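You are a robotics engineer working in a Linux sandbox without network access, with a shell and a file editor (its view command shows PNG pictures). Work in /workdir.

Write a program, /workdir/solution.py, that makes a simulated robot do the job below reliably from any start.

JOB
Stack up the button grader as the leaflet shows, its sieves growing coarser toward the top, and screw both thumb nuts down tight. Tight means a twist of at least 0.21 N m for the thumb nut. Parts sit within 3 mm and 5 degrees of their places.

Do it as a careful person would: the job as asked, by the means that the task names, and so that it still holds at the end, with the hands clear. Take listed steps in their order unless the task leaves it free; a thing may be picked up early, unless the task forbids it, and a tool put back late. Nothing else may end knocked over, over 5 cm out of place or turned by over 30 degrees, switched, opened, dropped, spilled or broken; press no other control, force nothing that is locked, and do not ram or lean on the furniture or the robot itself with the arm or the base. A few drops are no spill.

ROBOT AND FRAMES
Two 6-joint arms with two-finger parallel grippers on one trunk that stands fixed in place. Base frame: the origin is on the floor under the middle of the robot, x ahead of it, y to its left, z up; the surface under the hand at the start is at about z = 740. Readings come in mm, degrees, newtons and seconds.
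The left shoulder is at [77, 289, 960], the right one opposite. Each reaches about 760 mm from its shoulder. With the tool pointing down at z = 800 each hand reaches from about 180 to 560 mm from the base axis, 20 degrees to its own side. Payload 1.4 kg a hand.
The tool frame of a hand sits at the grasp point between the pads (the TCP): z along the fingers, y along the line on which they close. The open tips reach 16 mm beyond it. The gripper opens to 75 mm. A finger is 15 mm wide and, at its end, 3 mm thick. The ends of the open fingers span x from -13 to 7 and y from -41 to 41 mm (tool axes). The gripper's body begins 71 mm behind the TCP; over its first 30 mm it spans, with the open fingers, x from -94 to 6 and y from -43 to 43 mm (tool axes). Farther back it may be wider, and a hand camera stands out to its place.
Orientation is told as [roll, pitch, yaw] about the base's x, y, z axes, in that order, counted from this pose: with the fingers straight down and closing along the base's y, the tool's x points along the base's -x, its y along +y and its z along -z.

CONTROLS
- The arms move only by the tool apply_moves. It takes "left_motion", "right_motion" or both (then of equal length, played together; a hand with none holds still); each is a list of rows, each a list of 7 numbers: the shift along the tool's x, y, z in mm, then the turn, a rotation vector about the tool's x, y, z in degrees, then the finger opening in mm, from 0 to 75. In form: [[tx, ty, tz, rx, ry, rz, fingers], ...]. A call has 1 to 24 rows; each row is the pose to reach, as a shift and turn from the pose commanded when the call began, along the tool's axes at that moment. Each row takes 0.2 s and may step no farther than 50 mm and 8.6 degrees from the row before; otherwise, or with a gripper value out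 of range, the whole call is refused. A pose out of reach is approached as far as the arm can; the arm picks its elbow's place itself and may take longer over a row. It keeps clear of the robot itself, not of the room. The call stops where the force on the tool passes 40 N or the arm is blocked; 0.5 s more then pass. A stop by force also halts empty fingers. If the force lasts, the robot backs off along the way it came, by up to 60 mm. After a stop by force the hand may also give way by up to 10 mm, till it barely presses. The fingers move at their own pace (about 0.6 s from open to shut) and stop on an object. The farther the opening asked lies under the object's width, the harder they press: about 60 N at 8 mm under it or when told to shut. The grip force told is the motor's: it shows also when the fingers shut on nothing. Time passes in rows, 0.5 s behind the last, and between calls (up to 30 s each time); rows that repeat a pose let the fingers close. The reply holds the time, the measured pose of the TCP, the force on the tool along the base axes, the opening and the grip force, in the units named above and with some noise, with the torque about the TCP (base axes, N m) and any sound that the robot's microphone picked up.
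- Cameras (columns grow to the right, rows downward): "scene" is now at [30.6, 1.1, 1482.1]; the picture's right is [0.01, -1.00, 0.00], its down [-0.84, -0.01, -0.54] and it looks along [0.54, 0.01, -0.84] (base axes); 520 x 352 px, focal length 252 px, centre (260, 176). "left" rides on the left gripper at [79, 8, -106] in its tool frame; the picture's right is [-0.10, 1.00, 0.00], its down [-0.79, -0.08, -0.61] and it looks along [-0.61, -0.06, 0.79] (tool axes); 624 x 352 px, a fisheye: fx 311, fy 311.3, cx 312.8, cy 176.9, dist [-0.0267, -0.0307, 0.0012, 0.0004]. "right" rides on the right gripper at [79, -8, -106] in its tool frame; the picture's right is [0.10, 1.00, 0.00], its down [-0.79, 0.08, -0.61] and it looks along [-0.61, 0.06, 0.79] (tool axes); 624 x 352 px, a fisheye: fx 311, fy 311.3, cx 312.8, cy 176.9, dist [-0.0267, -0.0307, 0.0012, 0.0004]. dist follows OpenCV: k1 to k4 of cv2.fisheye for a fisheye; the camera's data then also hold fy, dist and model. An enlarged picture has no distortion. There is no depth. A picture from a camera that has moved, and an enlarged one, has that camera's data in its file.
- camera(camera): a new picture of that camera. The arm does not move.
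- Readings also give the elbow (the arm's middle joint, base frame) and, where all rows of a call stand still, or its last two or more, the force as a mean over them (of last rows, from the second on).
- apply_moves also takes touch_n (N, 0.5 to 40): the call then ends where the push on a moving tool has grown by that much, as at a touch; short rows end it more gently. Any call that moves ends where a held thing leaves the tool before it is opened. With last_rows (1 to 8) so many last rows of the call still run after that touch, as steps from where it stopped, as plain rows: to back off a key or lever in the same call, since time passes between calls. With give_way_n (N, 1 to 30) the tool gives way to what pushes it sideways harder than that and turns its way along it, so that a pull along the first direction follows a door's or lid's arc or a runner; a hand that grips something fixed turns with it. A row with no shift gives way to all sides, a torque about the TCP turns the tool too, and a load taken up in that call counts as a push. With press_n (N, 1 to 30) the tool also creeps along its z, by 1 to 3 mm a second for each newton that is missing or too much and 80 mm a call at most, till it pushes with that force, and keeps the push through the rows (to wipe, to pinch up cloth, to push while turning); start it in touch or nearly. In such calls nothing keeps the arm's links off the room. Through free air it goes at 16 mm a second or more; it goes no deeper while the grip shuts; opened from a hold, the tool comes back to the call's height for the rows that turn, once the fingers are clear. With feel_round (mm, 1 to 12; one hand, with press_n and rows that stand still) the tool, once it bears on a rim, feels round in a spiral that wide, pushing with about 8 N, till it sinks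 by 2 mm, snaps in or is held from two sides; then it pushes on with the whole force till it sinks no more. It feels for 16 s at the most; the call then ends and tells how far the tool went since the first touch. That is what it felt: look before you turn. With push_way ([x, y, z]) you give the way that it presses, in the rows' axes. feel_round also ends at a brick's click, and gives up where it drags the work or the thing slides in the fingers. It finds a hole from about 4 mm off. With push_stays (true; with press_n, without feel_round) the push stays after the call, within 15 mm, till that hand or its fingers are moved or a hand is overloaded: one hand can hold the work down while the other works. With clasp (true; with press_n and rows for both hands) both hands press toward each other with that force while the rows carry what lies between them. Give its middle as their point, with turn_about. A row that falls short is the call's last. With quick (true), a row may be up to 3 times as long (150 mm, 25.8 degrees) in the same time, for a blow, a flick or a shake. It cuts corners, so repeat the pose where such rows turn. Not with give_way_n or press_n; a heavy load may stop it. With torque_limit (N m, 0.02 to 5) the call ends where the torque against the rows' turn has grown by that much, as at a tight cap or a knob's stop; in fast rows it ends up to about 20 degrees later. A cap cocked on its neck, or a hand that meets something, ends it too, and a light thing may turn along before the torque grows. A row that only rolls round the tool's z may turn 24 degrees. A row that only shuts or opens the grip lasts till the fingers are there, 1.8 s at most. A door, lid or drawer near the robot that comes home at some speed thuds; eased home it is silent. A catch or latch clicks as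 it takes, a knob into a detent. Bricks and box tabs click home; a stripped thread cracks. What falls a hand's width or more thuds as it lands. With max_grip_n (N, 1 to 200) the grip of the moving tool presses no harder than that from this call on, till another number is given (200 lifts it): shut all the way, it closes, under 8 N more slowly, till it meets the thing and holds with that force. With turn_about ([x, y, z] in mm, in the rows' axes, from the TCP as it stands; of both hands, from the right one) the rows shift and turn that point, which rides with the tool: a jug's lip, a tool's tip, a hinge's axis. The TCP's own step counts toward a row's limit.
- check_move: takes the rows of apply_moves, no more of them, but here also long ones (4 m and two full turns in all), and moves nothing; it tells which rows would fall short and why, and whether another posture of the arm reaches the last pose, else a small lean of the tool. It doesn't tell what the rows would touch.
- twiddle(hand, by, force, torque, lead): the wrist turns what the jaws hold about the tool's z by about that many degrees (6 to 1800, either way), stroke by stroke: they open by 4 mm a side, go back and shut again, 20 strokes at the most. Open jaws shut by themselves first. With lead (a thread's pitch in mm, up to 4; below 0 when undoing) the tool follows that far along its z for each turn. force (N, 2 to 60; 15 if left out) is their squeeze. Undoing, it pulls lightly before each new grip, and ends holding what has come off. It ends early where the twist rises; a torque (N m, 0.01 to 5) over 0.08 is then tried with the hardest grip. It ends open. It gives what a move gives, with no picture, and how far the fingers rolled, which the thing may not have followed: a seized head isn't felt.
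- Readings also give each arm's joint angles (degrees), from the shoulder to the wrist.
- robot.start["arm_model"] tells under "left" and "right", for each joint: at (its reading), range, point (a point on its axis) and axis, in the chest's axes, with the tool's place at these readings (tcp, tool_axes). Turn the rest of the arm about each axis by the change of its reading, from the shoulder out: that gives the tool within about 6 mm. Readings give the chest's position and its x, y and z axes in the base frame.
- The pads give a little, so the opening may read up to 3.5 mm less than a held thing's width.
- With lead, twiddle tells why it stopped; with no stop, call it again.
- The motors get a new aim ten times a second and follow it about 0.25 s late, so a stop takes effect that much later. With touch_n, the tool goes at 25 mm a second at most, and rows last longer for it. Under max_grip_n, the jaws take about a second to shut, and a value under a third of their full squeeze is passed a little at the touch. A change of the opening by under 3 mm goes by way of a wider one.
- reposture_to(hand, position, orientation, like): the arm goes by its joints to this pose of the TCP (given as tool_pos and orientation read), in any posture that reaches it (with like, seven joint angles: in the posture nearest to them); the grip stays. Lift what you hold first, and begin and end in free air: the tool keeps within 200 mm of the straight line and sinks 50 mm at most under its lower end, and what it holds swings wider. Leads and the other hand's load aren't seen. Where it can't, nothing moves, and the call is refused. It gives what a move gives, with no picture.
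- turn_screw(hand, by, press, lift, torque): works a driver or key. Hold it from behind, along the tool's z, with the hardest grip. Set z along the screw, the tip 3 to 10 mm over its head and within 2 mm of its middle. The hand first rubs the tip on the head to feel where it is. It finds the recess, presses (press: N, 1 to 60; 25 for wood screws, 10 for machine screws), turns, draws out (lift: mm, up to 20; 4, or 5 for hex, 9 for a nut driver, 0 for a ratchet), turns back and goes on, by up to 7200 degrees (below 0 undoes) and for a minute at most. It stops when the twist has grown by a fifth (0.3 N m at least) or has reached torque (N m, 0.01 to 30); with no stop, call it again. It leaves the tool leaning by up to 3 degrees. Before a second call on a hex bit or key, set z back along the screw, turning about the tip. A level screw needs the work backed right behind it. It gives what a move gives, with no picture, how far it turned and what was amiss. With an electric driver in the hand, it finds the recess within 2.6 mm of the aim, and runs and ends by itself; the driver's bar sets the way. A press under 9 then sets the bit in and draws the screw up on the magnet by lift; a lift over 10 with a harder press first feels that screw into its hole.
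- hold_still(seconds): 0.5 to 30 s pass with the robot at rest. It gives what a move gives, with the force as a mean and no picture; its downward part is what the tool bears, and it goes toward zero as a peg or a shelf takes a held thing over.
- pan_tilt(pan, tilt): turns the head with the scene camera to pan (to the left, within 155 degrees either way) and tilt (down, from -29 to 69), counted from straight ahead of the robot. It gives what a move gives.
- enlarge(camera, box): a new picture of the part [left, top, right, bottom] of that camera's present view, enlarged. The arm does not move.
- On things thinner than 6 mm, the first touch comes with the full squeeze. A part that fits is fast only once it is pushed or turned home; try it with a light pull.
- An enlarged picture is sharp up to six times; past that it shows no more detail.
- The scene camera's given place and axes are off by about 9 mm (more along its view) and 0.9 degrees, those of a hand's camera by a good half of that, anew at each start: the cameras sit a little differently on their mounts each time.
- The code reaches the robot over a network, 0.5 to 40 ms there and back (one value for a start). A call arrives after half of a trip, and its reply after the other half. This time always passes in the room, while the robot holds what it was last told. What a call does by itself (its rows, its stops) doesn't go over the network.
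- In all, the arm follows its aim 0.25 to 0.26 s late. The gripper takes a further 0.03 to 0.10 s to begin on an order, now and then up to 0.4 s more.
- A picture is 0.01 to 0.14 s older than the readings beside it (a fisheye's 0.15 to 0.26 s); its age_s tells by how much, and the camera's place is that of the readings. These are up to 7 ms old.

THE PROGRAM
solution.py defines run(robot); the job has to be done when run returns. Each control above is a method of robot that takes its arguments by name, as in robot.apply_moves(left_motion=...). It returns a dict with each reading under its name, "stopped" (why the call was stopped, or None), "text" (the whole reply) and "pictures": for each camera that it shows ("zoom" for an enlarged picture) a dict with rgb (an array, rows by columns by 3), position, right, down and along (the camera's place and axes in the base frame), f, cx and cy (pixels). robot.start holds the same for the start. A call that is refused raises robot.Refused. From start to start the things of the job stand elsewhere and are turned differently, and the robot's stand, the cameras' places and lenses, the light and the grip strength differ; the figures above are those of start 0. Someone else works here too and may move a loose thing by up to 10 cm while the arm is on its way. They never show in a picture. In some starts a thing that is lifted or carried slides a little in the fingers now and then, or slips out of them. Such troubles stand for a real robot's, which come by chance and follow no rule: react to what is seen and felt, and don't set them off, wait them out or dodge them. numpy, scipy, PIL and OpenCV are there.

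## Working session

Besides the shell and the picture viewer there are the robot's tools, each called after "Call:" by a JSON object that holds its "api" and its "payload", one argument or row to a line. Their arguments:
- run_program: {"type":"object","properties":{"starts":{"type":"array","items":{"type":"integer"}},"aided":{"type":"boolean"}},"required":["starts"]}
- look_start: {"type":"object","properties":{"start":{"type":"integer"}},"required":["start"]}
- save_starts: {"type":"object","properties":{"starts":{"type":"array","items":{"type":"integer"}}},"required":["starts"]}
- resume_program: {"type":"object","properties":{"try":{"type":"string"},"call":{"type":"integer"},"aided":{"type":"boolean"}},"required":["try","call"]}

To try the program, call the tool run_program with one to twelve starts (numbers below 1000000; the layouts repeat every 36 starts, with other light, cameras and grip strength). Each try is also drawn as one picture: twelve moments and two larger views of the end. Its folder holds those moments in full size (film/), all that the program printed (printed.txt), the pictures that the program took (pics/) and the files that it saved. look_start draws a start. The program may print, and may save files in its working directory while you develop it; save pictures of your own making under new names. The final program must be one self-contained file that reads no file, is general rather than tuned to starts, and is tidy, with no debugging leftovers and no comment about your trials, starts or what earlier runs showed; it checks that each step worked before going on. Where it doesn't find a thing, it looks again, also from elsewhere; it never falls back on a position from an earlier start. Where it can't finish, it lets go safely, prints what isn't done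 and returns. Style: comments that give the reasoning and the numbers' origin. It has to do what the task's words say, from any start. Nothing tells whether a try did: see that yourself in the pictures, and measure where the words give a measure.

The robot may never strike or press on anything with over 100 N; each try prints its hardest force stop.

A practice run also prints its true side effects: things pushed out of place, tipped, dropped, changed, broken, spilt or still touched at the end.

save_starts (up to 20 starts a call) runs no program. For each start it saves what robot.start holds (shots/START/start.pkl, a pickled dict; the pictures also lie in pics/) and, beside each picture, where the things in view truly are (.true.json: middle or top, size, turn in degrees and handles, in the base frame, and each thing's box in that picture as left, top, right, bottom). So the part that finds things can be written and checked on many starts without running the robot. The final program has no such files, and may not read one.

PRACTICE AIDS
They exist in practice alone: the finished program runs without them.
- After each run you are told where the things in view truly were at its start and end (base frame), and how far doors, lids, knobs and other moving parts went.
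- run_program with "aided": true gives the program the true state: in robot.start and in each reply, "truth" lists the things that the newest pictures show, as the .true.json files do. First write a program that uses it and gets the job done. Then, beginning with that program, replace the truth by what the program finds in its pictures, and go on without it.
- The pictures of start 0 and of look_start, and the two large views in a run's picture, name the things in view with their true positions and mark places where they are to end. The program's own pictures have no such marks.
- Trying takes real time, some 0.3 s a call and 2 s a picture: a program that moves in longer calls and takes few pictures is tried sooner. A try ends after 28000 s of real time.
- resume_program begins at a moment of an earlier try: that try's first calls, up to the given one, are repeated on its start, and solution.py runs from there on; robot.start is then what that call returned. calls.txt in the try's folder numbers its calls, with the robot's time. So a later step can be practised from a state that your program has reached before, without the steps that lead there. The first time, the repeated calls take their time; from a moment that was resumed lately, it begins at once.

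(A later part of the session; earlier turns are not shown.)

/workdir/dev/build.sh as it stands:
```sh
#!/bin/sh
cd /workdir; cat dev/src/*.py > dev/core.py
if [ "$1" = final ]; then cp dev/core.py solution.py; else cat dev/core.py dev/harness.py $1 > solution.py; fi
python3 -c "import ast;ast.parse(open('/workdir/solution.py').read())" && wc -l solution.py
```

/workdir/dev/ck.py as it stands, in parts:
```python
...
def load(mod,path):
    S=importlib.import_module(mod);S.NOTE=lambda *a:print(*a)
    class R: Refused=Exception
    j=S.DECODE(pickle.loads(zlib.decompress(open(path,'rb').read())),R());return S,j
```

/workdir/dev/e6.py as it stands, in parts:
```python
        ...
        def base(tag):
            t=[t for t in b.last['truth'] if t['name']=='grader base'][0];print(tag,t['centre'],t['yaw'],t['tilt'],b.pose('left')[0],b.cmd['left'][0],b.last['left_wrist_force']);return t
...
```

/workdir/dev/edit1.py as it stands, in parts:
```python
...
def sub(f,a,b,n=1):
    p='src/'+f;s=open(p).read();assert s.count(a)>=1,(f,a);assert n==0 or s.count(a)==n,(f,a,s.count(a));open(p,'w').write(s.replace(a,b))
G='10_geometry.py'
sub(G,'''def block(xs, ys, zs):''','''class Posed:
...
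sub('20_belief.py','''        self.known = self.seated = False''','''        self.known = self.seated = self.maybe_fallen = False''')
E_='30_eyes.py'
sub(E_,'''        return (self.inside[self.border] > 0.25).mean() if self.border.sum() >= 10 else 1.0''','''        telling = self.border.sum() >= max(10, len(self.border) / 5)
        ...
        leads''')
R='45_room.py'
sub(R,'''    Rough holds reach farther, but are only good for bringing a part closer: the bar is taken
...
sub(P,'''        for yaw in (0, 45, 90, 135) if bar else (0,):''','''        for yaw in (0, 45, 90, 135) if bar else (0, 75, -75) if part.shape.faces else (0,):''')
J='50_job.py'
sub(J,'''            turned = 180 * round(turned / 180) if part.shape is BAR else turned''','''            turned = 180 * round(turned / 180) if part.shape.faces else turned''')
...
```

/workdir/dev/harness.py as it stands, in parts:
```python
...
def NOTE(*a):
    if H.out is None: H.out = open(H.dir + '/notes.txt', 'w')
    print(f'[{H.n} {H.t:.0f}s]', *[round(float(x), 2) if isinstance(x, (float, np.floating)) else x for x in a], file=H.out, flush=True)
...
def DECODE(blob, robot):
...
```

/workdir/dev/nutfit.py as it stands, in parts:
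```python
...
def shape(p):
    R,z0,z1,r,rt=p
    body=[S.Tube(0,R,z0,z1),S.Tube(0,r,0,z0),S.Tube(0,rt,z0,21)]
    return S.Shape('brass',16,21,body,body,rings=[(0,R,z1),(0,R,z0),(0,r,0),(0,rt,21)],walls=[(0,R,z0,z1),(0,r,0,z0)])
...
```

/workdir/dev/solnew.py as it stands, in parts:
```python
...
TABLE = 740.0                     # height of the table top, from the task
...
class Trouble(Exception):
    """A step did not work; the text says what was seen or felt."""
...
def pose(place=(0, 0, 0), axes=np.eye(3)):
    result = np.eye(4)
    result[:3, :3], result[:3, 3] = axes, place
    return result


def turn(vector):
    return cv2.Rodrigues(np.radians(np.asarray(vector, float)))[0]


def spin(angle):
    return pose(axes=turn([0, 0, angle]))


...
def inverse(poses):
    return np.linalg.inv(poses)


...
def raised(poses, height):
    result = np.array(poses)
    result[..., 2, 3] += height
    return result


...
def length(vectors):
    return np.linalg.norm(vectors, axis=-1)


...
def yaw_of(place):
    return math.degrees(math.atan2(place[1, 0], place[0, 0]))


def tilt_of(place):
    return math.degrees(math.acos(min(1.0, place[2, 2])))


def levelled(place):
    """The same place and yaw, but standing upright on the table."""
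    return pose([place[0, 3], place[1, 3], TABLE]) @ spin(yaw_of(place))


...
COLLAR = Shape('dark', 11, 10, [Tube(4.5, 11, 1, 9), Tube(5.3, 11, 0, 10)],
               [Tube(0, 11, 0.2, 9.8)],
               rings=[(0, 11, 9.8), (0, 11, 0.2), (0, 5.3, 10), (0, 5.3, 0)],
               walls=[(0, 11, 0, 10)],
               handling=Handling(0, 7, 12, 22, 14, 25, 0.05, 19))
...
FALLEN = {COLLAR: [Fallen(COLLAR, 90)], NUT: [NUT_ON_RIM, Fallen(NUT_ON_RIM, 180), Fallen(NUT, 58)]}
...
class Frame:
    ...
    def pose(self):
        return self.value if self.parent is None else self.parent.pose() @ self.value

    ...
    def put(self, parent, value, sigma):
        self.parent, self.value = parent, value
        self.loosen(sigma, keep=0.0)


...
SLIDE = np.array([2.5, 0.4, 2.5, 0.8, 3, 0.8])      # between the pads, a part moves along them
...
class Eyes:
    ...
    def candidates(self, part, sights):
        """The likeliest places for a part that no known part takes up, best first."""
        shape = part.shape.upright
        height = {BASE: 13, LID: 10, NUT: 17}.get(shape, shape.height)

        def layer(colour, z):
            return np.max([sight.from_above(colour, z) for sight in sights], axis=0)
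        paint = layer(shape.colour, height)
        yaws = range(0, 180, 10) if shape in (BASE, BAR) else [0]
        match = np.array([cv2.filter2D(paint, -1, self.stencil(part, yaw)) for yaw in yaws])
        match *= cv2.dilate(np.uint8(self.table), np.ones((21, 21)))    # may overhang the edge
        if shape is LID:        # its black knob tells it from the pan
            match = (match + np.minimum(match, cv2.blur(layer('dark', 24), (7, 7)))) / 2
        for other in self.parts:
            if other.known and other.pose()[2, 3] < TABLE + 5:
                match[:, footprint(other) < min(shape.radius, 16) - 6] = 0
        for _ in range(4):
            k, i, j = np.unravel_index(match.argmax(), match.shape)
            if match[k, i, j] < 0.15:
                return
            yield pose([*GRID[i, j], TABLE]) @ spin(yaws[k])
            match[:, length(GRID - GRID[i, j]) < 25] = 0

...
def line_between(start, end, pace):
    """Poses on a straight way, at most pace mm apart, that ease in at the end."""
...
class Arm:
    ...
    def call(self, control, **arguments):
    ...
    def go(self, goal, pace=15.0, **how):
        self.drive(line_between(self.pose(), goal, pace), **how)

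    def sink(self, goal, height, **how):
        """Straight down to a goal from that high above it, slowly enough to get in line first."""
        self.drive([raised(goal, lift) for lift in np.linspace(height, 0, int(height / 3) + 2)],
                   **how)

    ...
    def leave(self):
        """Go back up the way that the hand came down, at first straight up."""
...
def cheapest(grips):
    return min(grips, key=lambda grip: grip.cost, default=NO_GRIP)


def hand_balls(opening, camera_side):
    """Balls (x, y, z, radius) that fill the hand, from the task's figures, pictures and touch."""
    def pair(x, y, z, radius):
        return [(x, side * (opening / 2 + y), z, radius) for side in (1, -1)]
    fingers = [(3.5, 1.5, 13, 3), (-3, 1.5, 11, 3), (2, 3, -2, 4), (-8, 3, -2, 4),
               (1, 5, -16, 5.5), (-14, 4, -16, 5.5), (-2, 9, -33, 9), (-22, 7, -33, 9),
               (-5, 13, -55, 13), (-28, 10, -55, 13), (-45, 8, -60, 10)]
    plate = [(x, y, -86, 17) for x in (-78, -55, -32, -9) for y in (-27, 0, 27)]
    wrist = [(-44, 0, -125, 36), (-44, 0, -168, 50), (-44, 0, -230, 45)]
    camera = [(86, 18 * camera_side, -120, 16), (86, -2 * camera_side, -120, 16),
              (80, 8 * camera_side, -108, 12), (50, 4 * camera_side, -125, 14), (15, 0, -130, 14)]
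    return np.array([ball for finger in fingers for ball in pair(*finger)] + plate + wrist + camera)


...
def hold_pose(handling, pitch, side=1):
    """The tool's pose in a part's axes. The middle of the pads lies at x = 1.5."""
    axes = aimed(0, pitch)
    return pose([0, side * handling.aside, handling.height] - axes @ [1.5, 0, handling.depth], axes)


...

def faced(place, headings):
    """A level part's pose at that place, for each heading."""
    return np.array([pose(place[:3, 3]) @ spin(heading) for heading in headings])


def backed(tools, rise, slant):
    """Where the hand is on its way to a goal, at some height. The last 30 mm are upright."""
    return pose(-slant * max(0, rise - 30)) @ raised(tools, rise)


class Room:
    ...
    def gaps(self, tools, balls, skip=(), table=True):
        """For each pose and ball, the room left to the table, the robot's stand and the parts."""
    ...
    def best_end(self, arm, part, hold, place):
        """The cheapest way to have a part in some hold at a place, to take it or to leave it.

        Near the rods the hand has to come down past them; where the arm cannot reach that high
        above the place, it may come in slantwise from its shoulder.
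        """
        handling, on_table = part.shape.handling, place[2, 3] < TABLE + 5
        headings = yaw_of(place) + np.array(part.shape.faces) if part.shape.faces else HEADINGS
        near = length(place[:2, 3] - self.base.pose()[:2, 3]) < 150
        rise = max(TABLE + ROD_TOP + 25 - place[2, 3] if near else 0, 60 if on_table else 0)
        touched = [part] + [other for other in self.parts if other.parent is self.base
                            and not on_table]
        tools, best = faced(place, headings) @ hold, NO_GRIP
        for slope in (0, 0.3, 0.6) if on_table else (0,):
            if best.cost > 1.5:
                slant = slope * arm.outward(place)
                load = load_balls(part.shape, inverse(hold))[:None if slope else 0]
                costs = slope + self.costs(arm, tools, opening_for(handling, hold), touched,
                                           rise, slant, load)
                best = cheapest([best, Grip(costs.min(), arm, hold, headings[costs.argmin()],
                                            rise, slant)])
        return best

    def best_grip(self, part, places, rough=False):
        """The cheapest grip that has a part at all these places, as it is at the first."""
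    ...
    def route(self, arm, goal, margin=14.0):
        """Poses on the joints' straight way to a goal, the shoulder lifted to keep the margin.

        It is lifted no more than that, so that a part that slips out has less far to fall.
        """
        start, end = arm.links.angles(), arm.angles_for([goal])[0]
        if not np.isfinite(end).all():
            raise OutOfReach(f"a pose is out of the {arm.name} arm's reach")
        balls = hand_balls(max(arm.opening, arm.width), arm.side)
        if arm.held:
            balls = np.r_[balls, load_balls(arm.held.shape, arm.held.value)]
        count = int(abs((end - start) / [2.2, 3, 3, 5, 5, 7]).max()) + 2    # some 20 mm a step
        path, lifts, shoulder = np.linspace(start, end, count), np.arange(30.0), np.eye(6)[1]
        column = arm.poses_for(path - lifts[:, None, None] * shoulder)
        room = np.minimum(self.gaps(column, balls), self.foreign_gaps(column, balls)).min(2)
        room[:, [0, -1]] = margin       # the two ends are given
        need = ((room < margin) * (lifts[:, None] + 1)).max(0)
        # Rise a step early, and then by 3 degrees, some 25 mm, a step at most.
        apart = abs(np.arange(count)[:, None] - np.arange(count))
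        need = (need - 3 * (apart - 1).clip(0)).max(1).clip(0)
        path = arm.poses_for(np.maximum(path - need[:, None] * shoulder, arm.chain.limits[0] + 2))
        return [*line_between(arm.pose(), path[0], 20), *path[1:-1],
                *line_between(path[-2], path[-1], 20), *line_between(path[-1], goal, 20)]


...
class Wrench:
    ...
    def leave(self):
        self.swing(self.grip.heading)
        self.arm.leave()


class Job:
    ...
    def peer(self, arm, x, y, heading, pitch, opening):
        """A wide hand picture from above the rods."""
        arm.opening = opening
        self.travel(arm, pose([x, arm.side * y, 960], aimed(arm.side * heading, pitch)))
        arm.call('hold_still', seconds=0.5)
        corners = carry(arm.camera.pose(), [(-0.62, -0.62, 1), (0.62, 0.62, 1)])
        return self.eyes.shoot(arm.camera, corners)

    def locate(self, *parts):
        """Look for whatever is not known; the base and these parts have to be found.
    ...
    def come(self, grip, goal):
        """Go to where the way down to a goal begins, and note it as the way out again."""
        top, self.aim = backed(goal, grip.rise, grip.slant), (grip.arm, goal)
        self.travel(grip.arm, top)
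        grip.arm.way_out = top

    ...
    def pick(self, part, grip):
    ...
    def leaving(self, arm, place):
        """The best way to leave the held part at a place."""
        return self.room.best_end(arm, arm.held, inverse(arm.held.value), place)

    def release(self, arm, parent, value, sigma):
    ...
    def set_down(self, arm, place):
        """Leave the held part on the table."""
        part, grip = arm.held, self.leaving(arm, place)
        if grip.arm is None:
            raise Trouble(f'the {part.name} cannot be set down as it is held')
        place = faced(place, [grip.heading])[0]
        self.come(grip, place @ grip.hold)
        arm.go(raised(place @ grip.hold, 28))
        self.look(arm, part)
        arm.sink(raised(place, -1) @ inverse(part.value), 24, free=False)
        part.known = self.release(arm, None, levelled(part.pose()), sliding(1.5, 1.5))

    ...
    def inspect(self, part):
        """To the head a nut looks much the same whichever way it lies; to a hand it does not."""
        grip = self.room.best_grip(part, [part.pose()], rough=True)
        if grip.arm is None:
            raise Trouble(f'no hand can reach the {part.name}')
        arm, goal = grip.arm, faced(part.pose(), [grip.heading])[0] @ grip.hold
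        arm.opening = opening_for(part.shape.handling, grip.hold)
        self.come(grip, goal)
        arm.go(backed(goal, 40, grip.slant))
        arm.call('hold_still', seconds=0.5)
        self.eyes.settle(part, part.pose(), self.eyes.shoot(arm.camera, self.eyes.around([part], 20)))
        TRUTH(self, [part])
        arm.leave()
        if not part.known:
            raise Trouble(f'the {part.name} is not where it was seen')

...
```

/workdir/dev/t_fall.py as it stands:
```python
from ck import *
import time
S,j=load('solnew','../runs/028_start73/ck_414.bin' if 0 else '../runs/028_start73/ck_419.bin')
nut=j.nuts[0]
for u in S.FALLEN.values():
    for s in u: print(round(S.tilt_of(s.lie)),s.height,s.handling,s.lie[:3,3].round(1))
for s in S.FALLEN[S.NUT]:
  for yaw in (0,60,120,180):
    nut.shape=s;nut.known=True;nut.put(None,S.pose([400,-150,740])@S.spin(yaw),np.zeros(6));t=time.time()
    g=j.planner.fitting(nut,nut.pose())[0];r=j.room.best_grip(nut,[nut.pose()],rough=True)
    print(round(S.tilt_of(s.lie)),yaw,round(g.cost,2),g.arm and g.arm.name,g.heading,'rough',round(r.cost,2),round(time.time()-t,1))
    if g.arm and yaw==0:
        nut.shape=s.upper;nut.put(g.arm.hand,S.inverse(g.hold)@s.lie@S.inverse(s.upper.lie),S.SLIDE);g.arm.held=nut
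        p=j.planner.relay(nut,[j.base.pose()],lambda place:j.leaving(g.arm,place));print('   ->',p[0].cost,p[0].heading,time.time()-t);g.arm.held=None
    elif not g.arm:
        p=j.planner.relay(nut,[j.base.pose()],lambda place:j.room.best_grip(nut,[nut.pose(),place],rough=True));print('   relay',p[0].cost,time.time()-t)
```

View /workdir/pics/a.png

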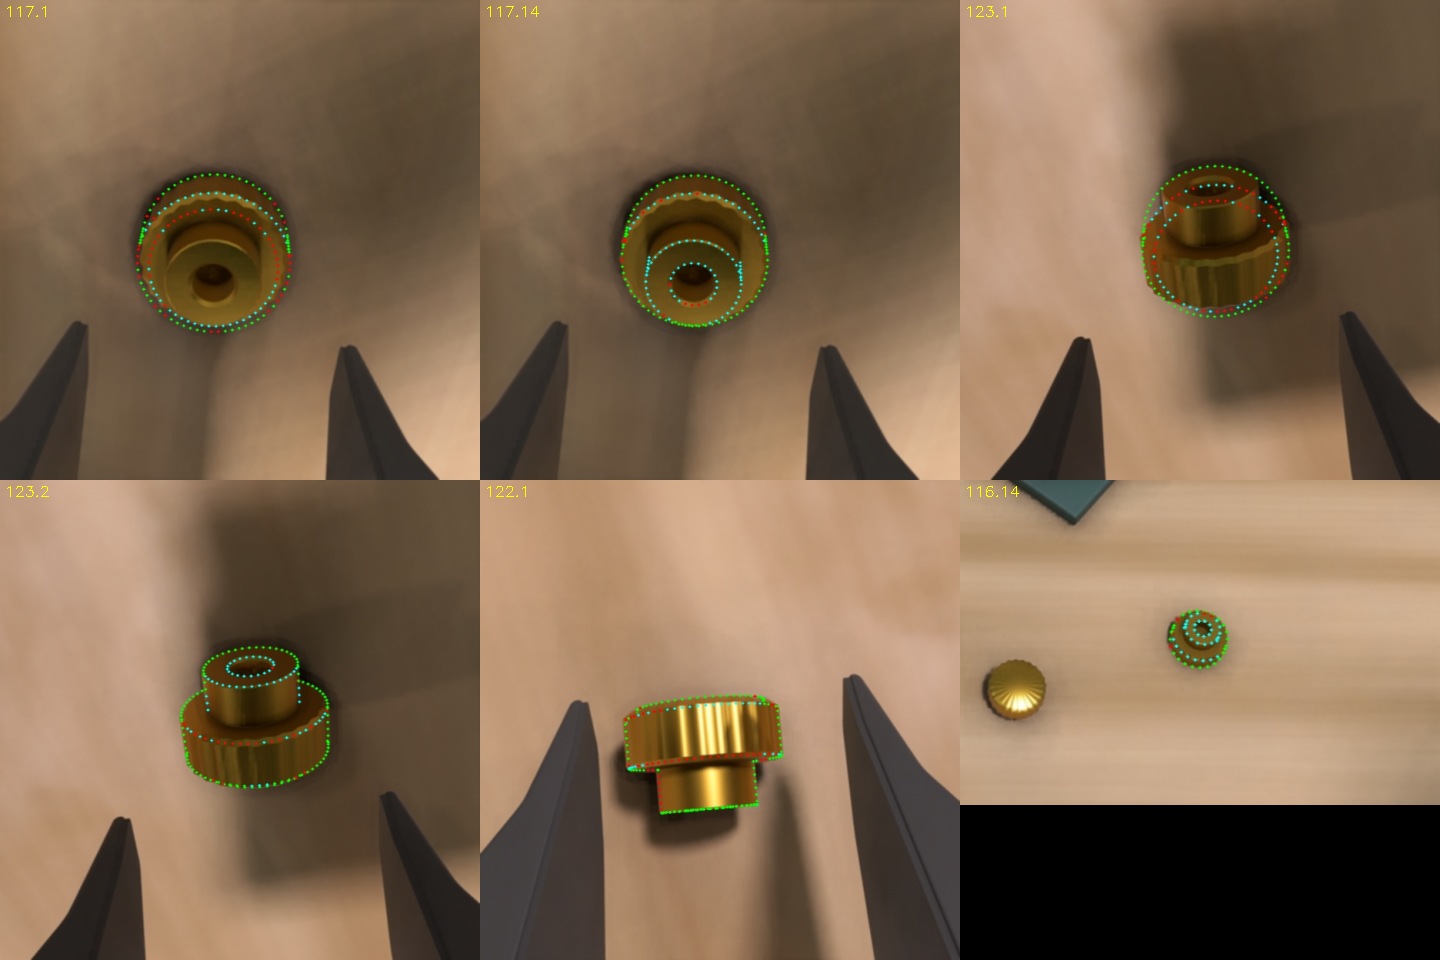

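```bash
cd /workdir/dev; cat > edit2.py <<'E'
exec(open('edit1.py').read().split("G='10")[0])
R='45_room.py';J='50_job.py'
sub(R,'''    plate = [(x, y, -86, 17) for x in (-78, -55, -32, -9) for y in (-27, 0, 27)]
''','''    plate = [(x, y, -86, 17) for x in (-78, -55, -32, -9) for y in (-27, 0, 27)] + [(-88, 0, -77, 8)]
''')
sub(R,'''        near = length(place[:2, 3] - self.base.pose()[:2, 3]) < 150
''','''        backward = hold[2, 0] > 0.2     # then the wrist hangs far out over the table
        near = length(place[:2, 3] - self.base.pose()[:2, 3]) < (350 if backward else 150)
''')
sub(R,'''        return [*line_between(arm.pose(), path[0], 20), *path[1:-1],
                *line_between(path[-2], path[-1], 20), *line_between(path[-1], goal, 20)]
''','''        way = np.array([arm.pose(), *line_between(arm.pose(), path[0], 20), *path[1:-1],
                        *line_between(path[-2], path[-1], 20), *line_between(path[-1], goal, 20)])
        room = self.gaps(way, balls).min(1)
        if room.min() < min(room[0], room[-1], 5) - 3:
            raise Trouble(f'the {arm.name} hand finds no clear way')
        return way[1:]
''')
sub(R,'''def faced(place, headings):''','''def eased(hold):
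    """On the table a part may be let go a little askew, since the hand can lean only so far."""
    pitch = -math.degrees(math.asin(hold[2, 0]))
    return hold @ pose(axes=turn([0, pitch - np.clip(pitch, -36, 56), 0]))


def faced(place, headings):''')
sub(J,'''        return self.room.best_end(arm, arm.held, inverse(arm.held.value), place)
''','''        hold = inverse(arm.held.value)
        return self.room.best_end(arm, arm.held, eased(hold) if on_table(place) else hold, place)
''')
sub(J,"arm.sink(raised(place, -1) @ inverse(part.value), 24, free=False)","arm.sink(raised(place, -1) @ eased(inverse(part.value)), 24, free=False)")
sub(R,'''        handling, on_table = part.shape.handling, place[2, 3] < TABLE + 5
''','''        handling, low = part.shape.handling, on_table(place)
''')
sub(R,"60 if on_table else 0)","60 if low else 0)")
sub(R,'''        touched = [part] + [other for other in self.parts if other.parent is self.base
                            and not on_table]
''','''        touched = [part] + [other for other in self.parts if other.parent is self.base and not low]
''')
sub(R,"for slope in (0, 0.3, 0.6) if on_table else (0,):","for slope in (0, 0.3, 0.6) if low else (0,):")
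sub('10_geometry.py','''def levelled(place):''','''def on_table(place):
    return place[2, 3] < TABLE + 5


def levelled(place):''')
sub('30_eyes.py',"if other.known and other.pose()[2, 3] < TABLE + 5:","if other.known and on_table(other.pose()):")
sub(J,'''        """To the head a nut looks much the same whichever way it lies; to a hand it does not."""
        grip = self.room.best_grip(part, [part.pose()], rough=True)
        if grip.arm is None:''','''        """From above a nut looks much the same whichever way it lies; from the side it does not."""
        part.shape = part.shape.upright
        grip = cheapest(self.room.best_end(arm, part, hold_pose(part.shape.handling, 41), part.pose())
                        for arm in self.arms)
        grip = grip if grip.arm else self.room.best_grip(part, [part.pose()], rough=True)
        if grip.arm is None:''')
sub(J,"arm.go(backed(goal, 40, grip.slant))\n        arm.call","arm.go(raised(goal, 30))\n        arm.call")
E
python3 edit2.py; cat > x_drop.py <<'E'

_fit = Job.fit
DICE = np.random.default_rng(5)
def fit(self, part):
    if part.shape in FALLEN and not getattr(part, 'dropped', 0):
        part.dropped = 1
        self.locate(part)
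        up = part.shape; dice = np.random.default_rng(int(abs(part.pose()[0, 3]) * 1000))
        grip = cheapest(self.room.best_end(a, part, hold_pose(up.handling, 50), part.pose()) for a in self.arms)
        if grip.cost < 3:
            self.pick(part, grip); arm = grip.arm
            lie = FALLEN[up][0] if up is COLLAR or dice.random() < .55 else FALLEN[up][2]
            part.shape = lie; part.maybe_fallen = True
            part.put(arm.hand, part.value @ inverse(spin(180) @ lie.lie), SLIDE)
            spots = self.planner.spots(part, [self.base.pose()])[:300]
            for _ in range(400):
                place = faced(spots[dice.integers(len(spots))], [dice.uniform(0, 360)])[0]
                if self.leaving(arm, place).cost < 2.5: break
            else: place = None
            if place is not None:
                NOTE('XDROP', part.name, round(tilt_of(lie.lie)), place[:2, 3], yaw_of(place))
                if dice.random() < .5:
                    self.set_down(arm, place)
                    if part.known and dice.random() < .7:      # any yaw, anywhere
                        for _ in range(30):
                            place = faced(spots[dice.integers(len(spots))], [dice.uniform(0, 360)])[0]
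                            g = self.room.best_grip(part, [part.pose(), place], rough=True)
                            if g.cost < 2.5:
                                NOTE('XMOVE', place[:2, 3], yaw_of(place)); self.pick(part, g); self.set_down(g.arm, place); break
                else:
                    g = self.leaving(arm, place); self.come(g, place @ g.hold)
                    h = dice.uniform(10, 50); NOTE('XFALL', h)
                    arm.go(raised(place @ g.hold, h)); arm.grip(50); arm.call('hold_still', seconds=2); arm.leave()
                    arm.held = None
                part.shape, part.known = up, False
                part.put(None, levelled(part.pose()), np.zeros(6))
                NOTE('XDONE')
            else:
                part.shape = up; part.maybe_fallen = False
                part.put(arm.hand, part.value @ spin(180) @ lie.lie, SLIDE)
    _fit(self, part)
Job.fit = fit
E
./build.sh dev/x_drop.py; cp ../solution.py sol030.py; cat src/*.py harness.py > solnew.py; export OMP_NUM_THREADS=1 OPENBLAS_NUM_THREADS=1; python3 t_fall.py | tail -26; cat > t_routes.py <<'E'
from ck import *
import glob
S=importlib.import_module('solnew');S.NOTE=lambda *a:0
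class R: Refused=Exception
n=bad=0
for f in sorted(glob.glob('../snaps/routes_*.pkl')):
    for e in pickle.load(open(f,'rb')):
        j=S.DECODE(pickle.loads(zlib.decompress(e['job'])),R());arm=j.arms[e['arm']=='right'];n+=1
        try: j.room.route(arm,e['goal'])
        except S.Trouble as t: bad+=1;print(f,e['n'],t)
print(n,bad)
E
python3 t_routes.py
```

```text
2396 solution.py
90 0 1.64 right 0.0 rough 0.5 0.2
relay thumb nut 1.838111458724994 0.4110487320654514 3 (array([352.,  12.]), 0.0)
   -> 1.4270627266595426 -72.0 0.7257740497589111
90 60 1.94 right 59.99999999999999 rough 0.58 0.2
90 120 inf None 0 rough 0.68 0.2
relay thumb nut 3.0634690683839416 1.7124761835391156 5 (array([400.,  60.]), 75.0)
   relay 1.3509928848448258 2.1214234828948975
90 180 inf None 0 rough 0.5 0.3
relay thumb nut 3.3166332170985022 1.7372936829753116 8 (array([352.,  12.]), 75.0)
   relay 1.5793395341231904 3.855621099472046
180 0 1.81 left -64.0 rough 0.47 0.5
relay thumb nut 2.6405248189262416 1.8100903754823179 4 (array([400.,  12.]), 75.0)
   -> 0.8304344434439238 75.0 0.5517427921295166
180 60 1.81 left -64.0 rough 0.47 0.4
180 120 1.81 left -64.0 rough 0.47 0.4
180 180 1.81 left -64.0 rough 0.47 0.4
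58 0 1.63 right 0.0 rough 0.49 0.1
relay thumb nut 1.522707393097678 0.41173658386793743 2 (array([400.,  60.]), 0.0)
   -> 1.1109708092297406 -64.0 0.6406090259552002
58 60 1.92 right 59.99999999999999 rough 0.58 0.2
58 120 inf None 0 rough 0.68 0.2
relay thumb nut 3.0683356468647602 1.6970546529972765 5 (array([400.,  60.]), 75.0)
   relay 1.3712809938674835 1.9058570861816406
58 180 inf None 0 rough 0.5 0.2
relay thumb nut 3.3063678062757123 1.721870172898138 8 (array([352.,  12.]), 75.0)
   relay 1.5844976333775742 3.2088918685913086
602 0
```

```bash
cd /workdir/dev; sed -i 's/part.value @ inverse(spin(180) @ lie.lie)/part.value @ spin(180) @ inverse(lie.lie)/; s/part.value @ spin(180) @ lie.lie, SLIDE/part.value @ lie.lie @ spin(180), SLIDE/' x_drop.py; ./build.sh dev/x_drop.py; cp ../solution.py sol030.py
```

```text
2396 solution.py
```

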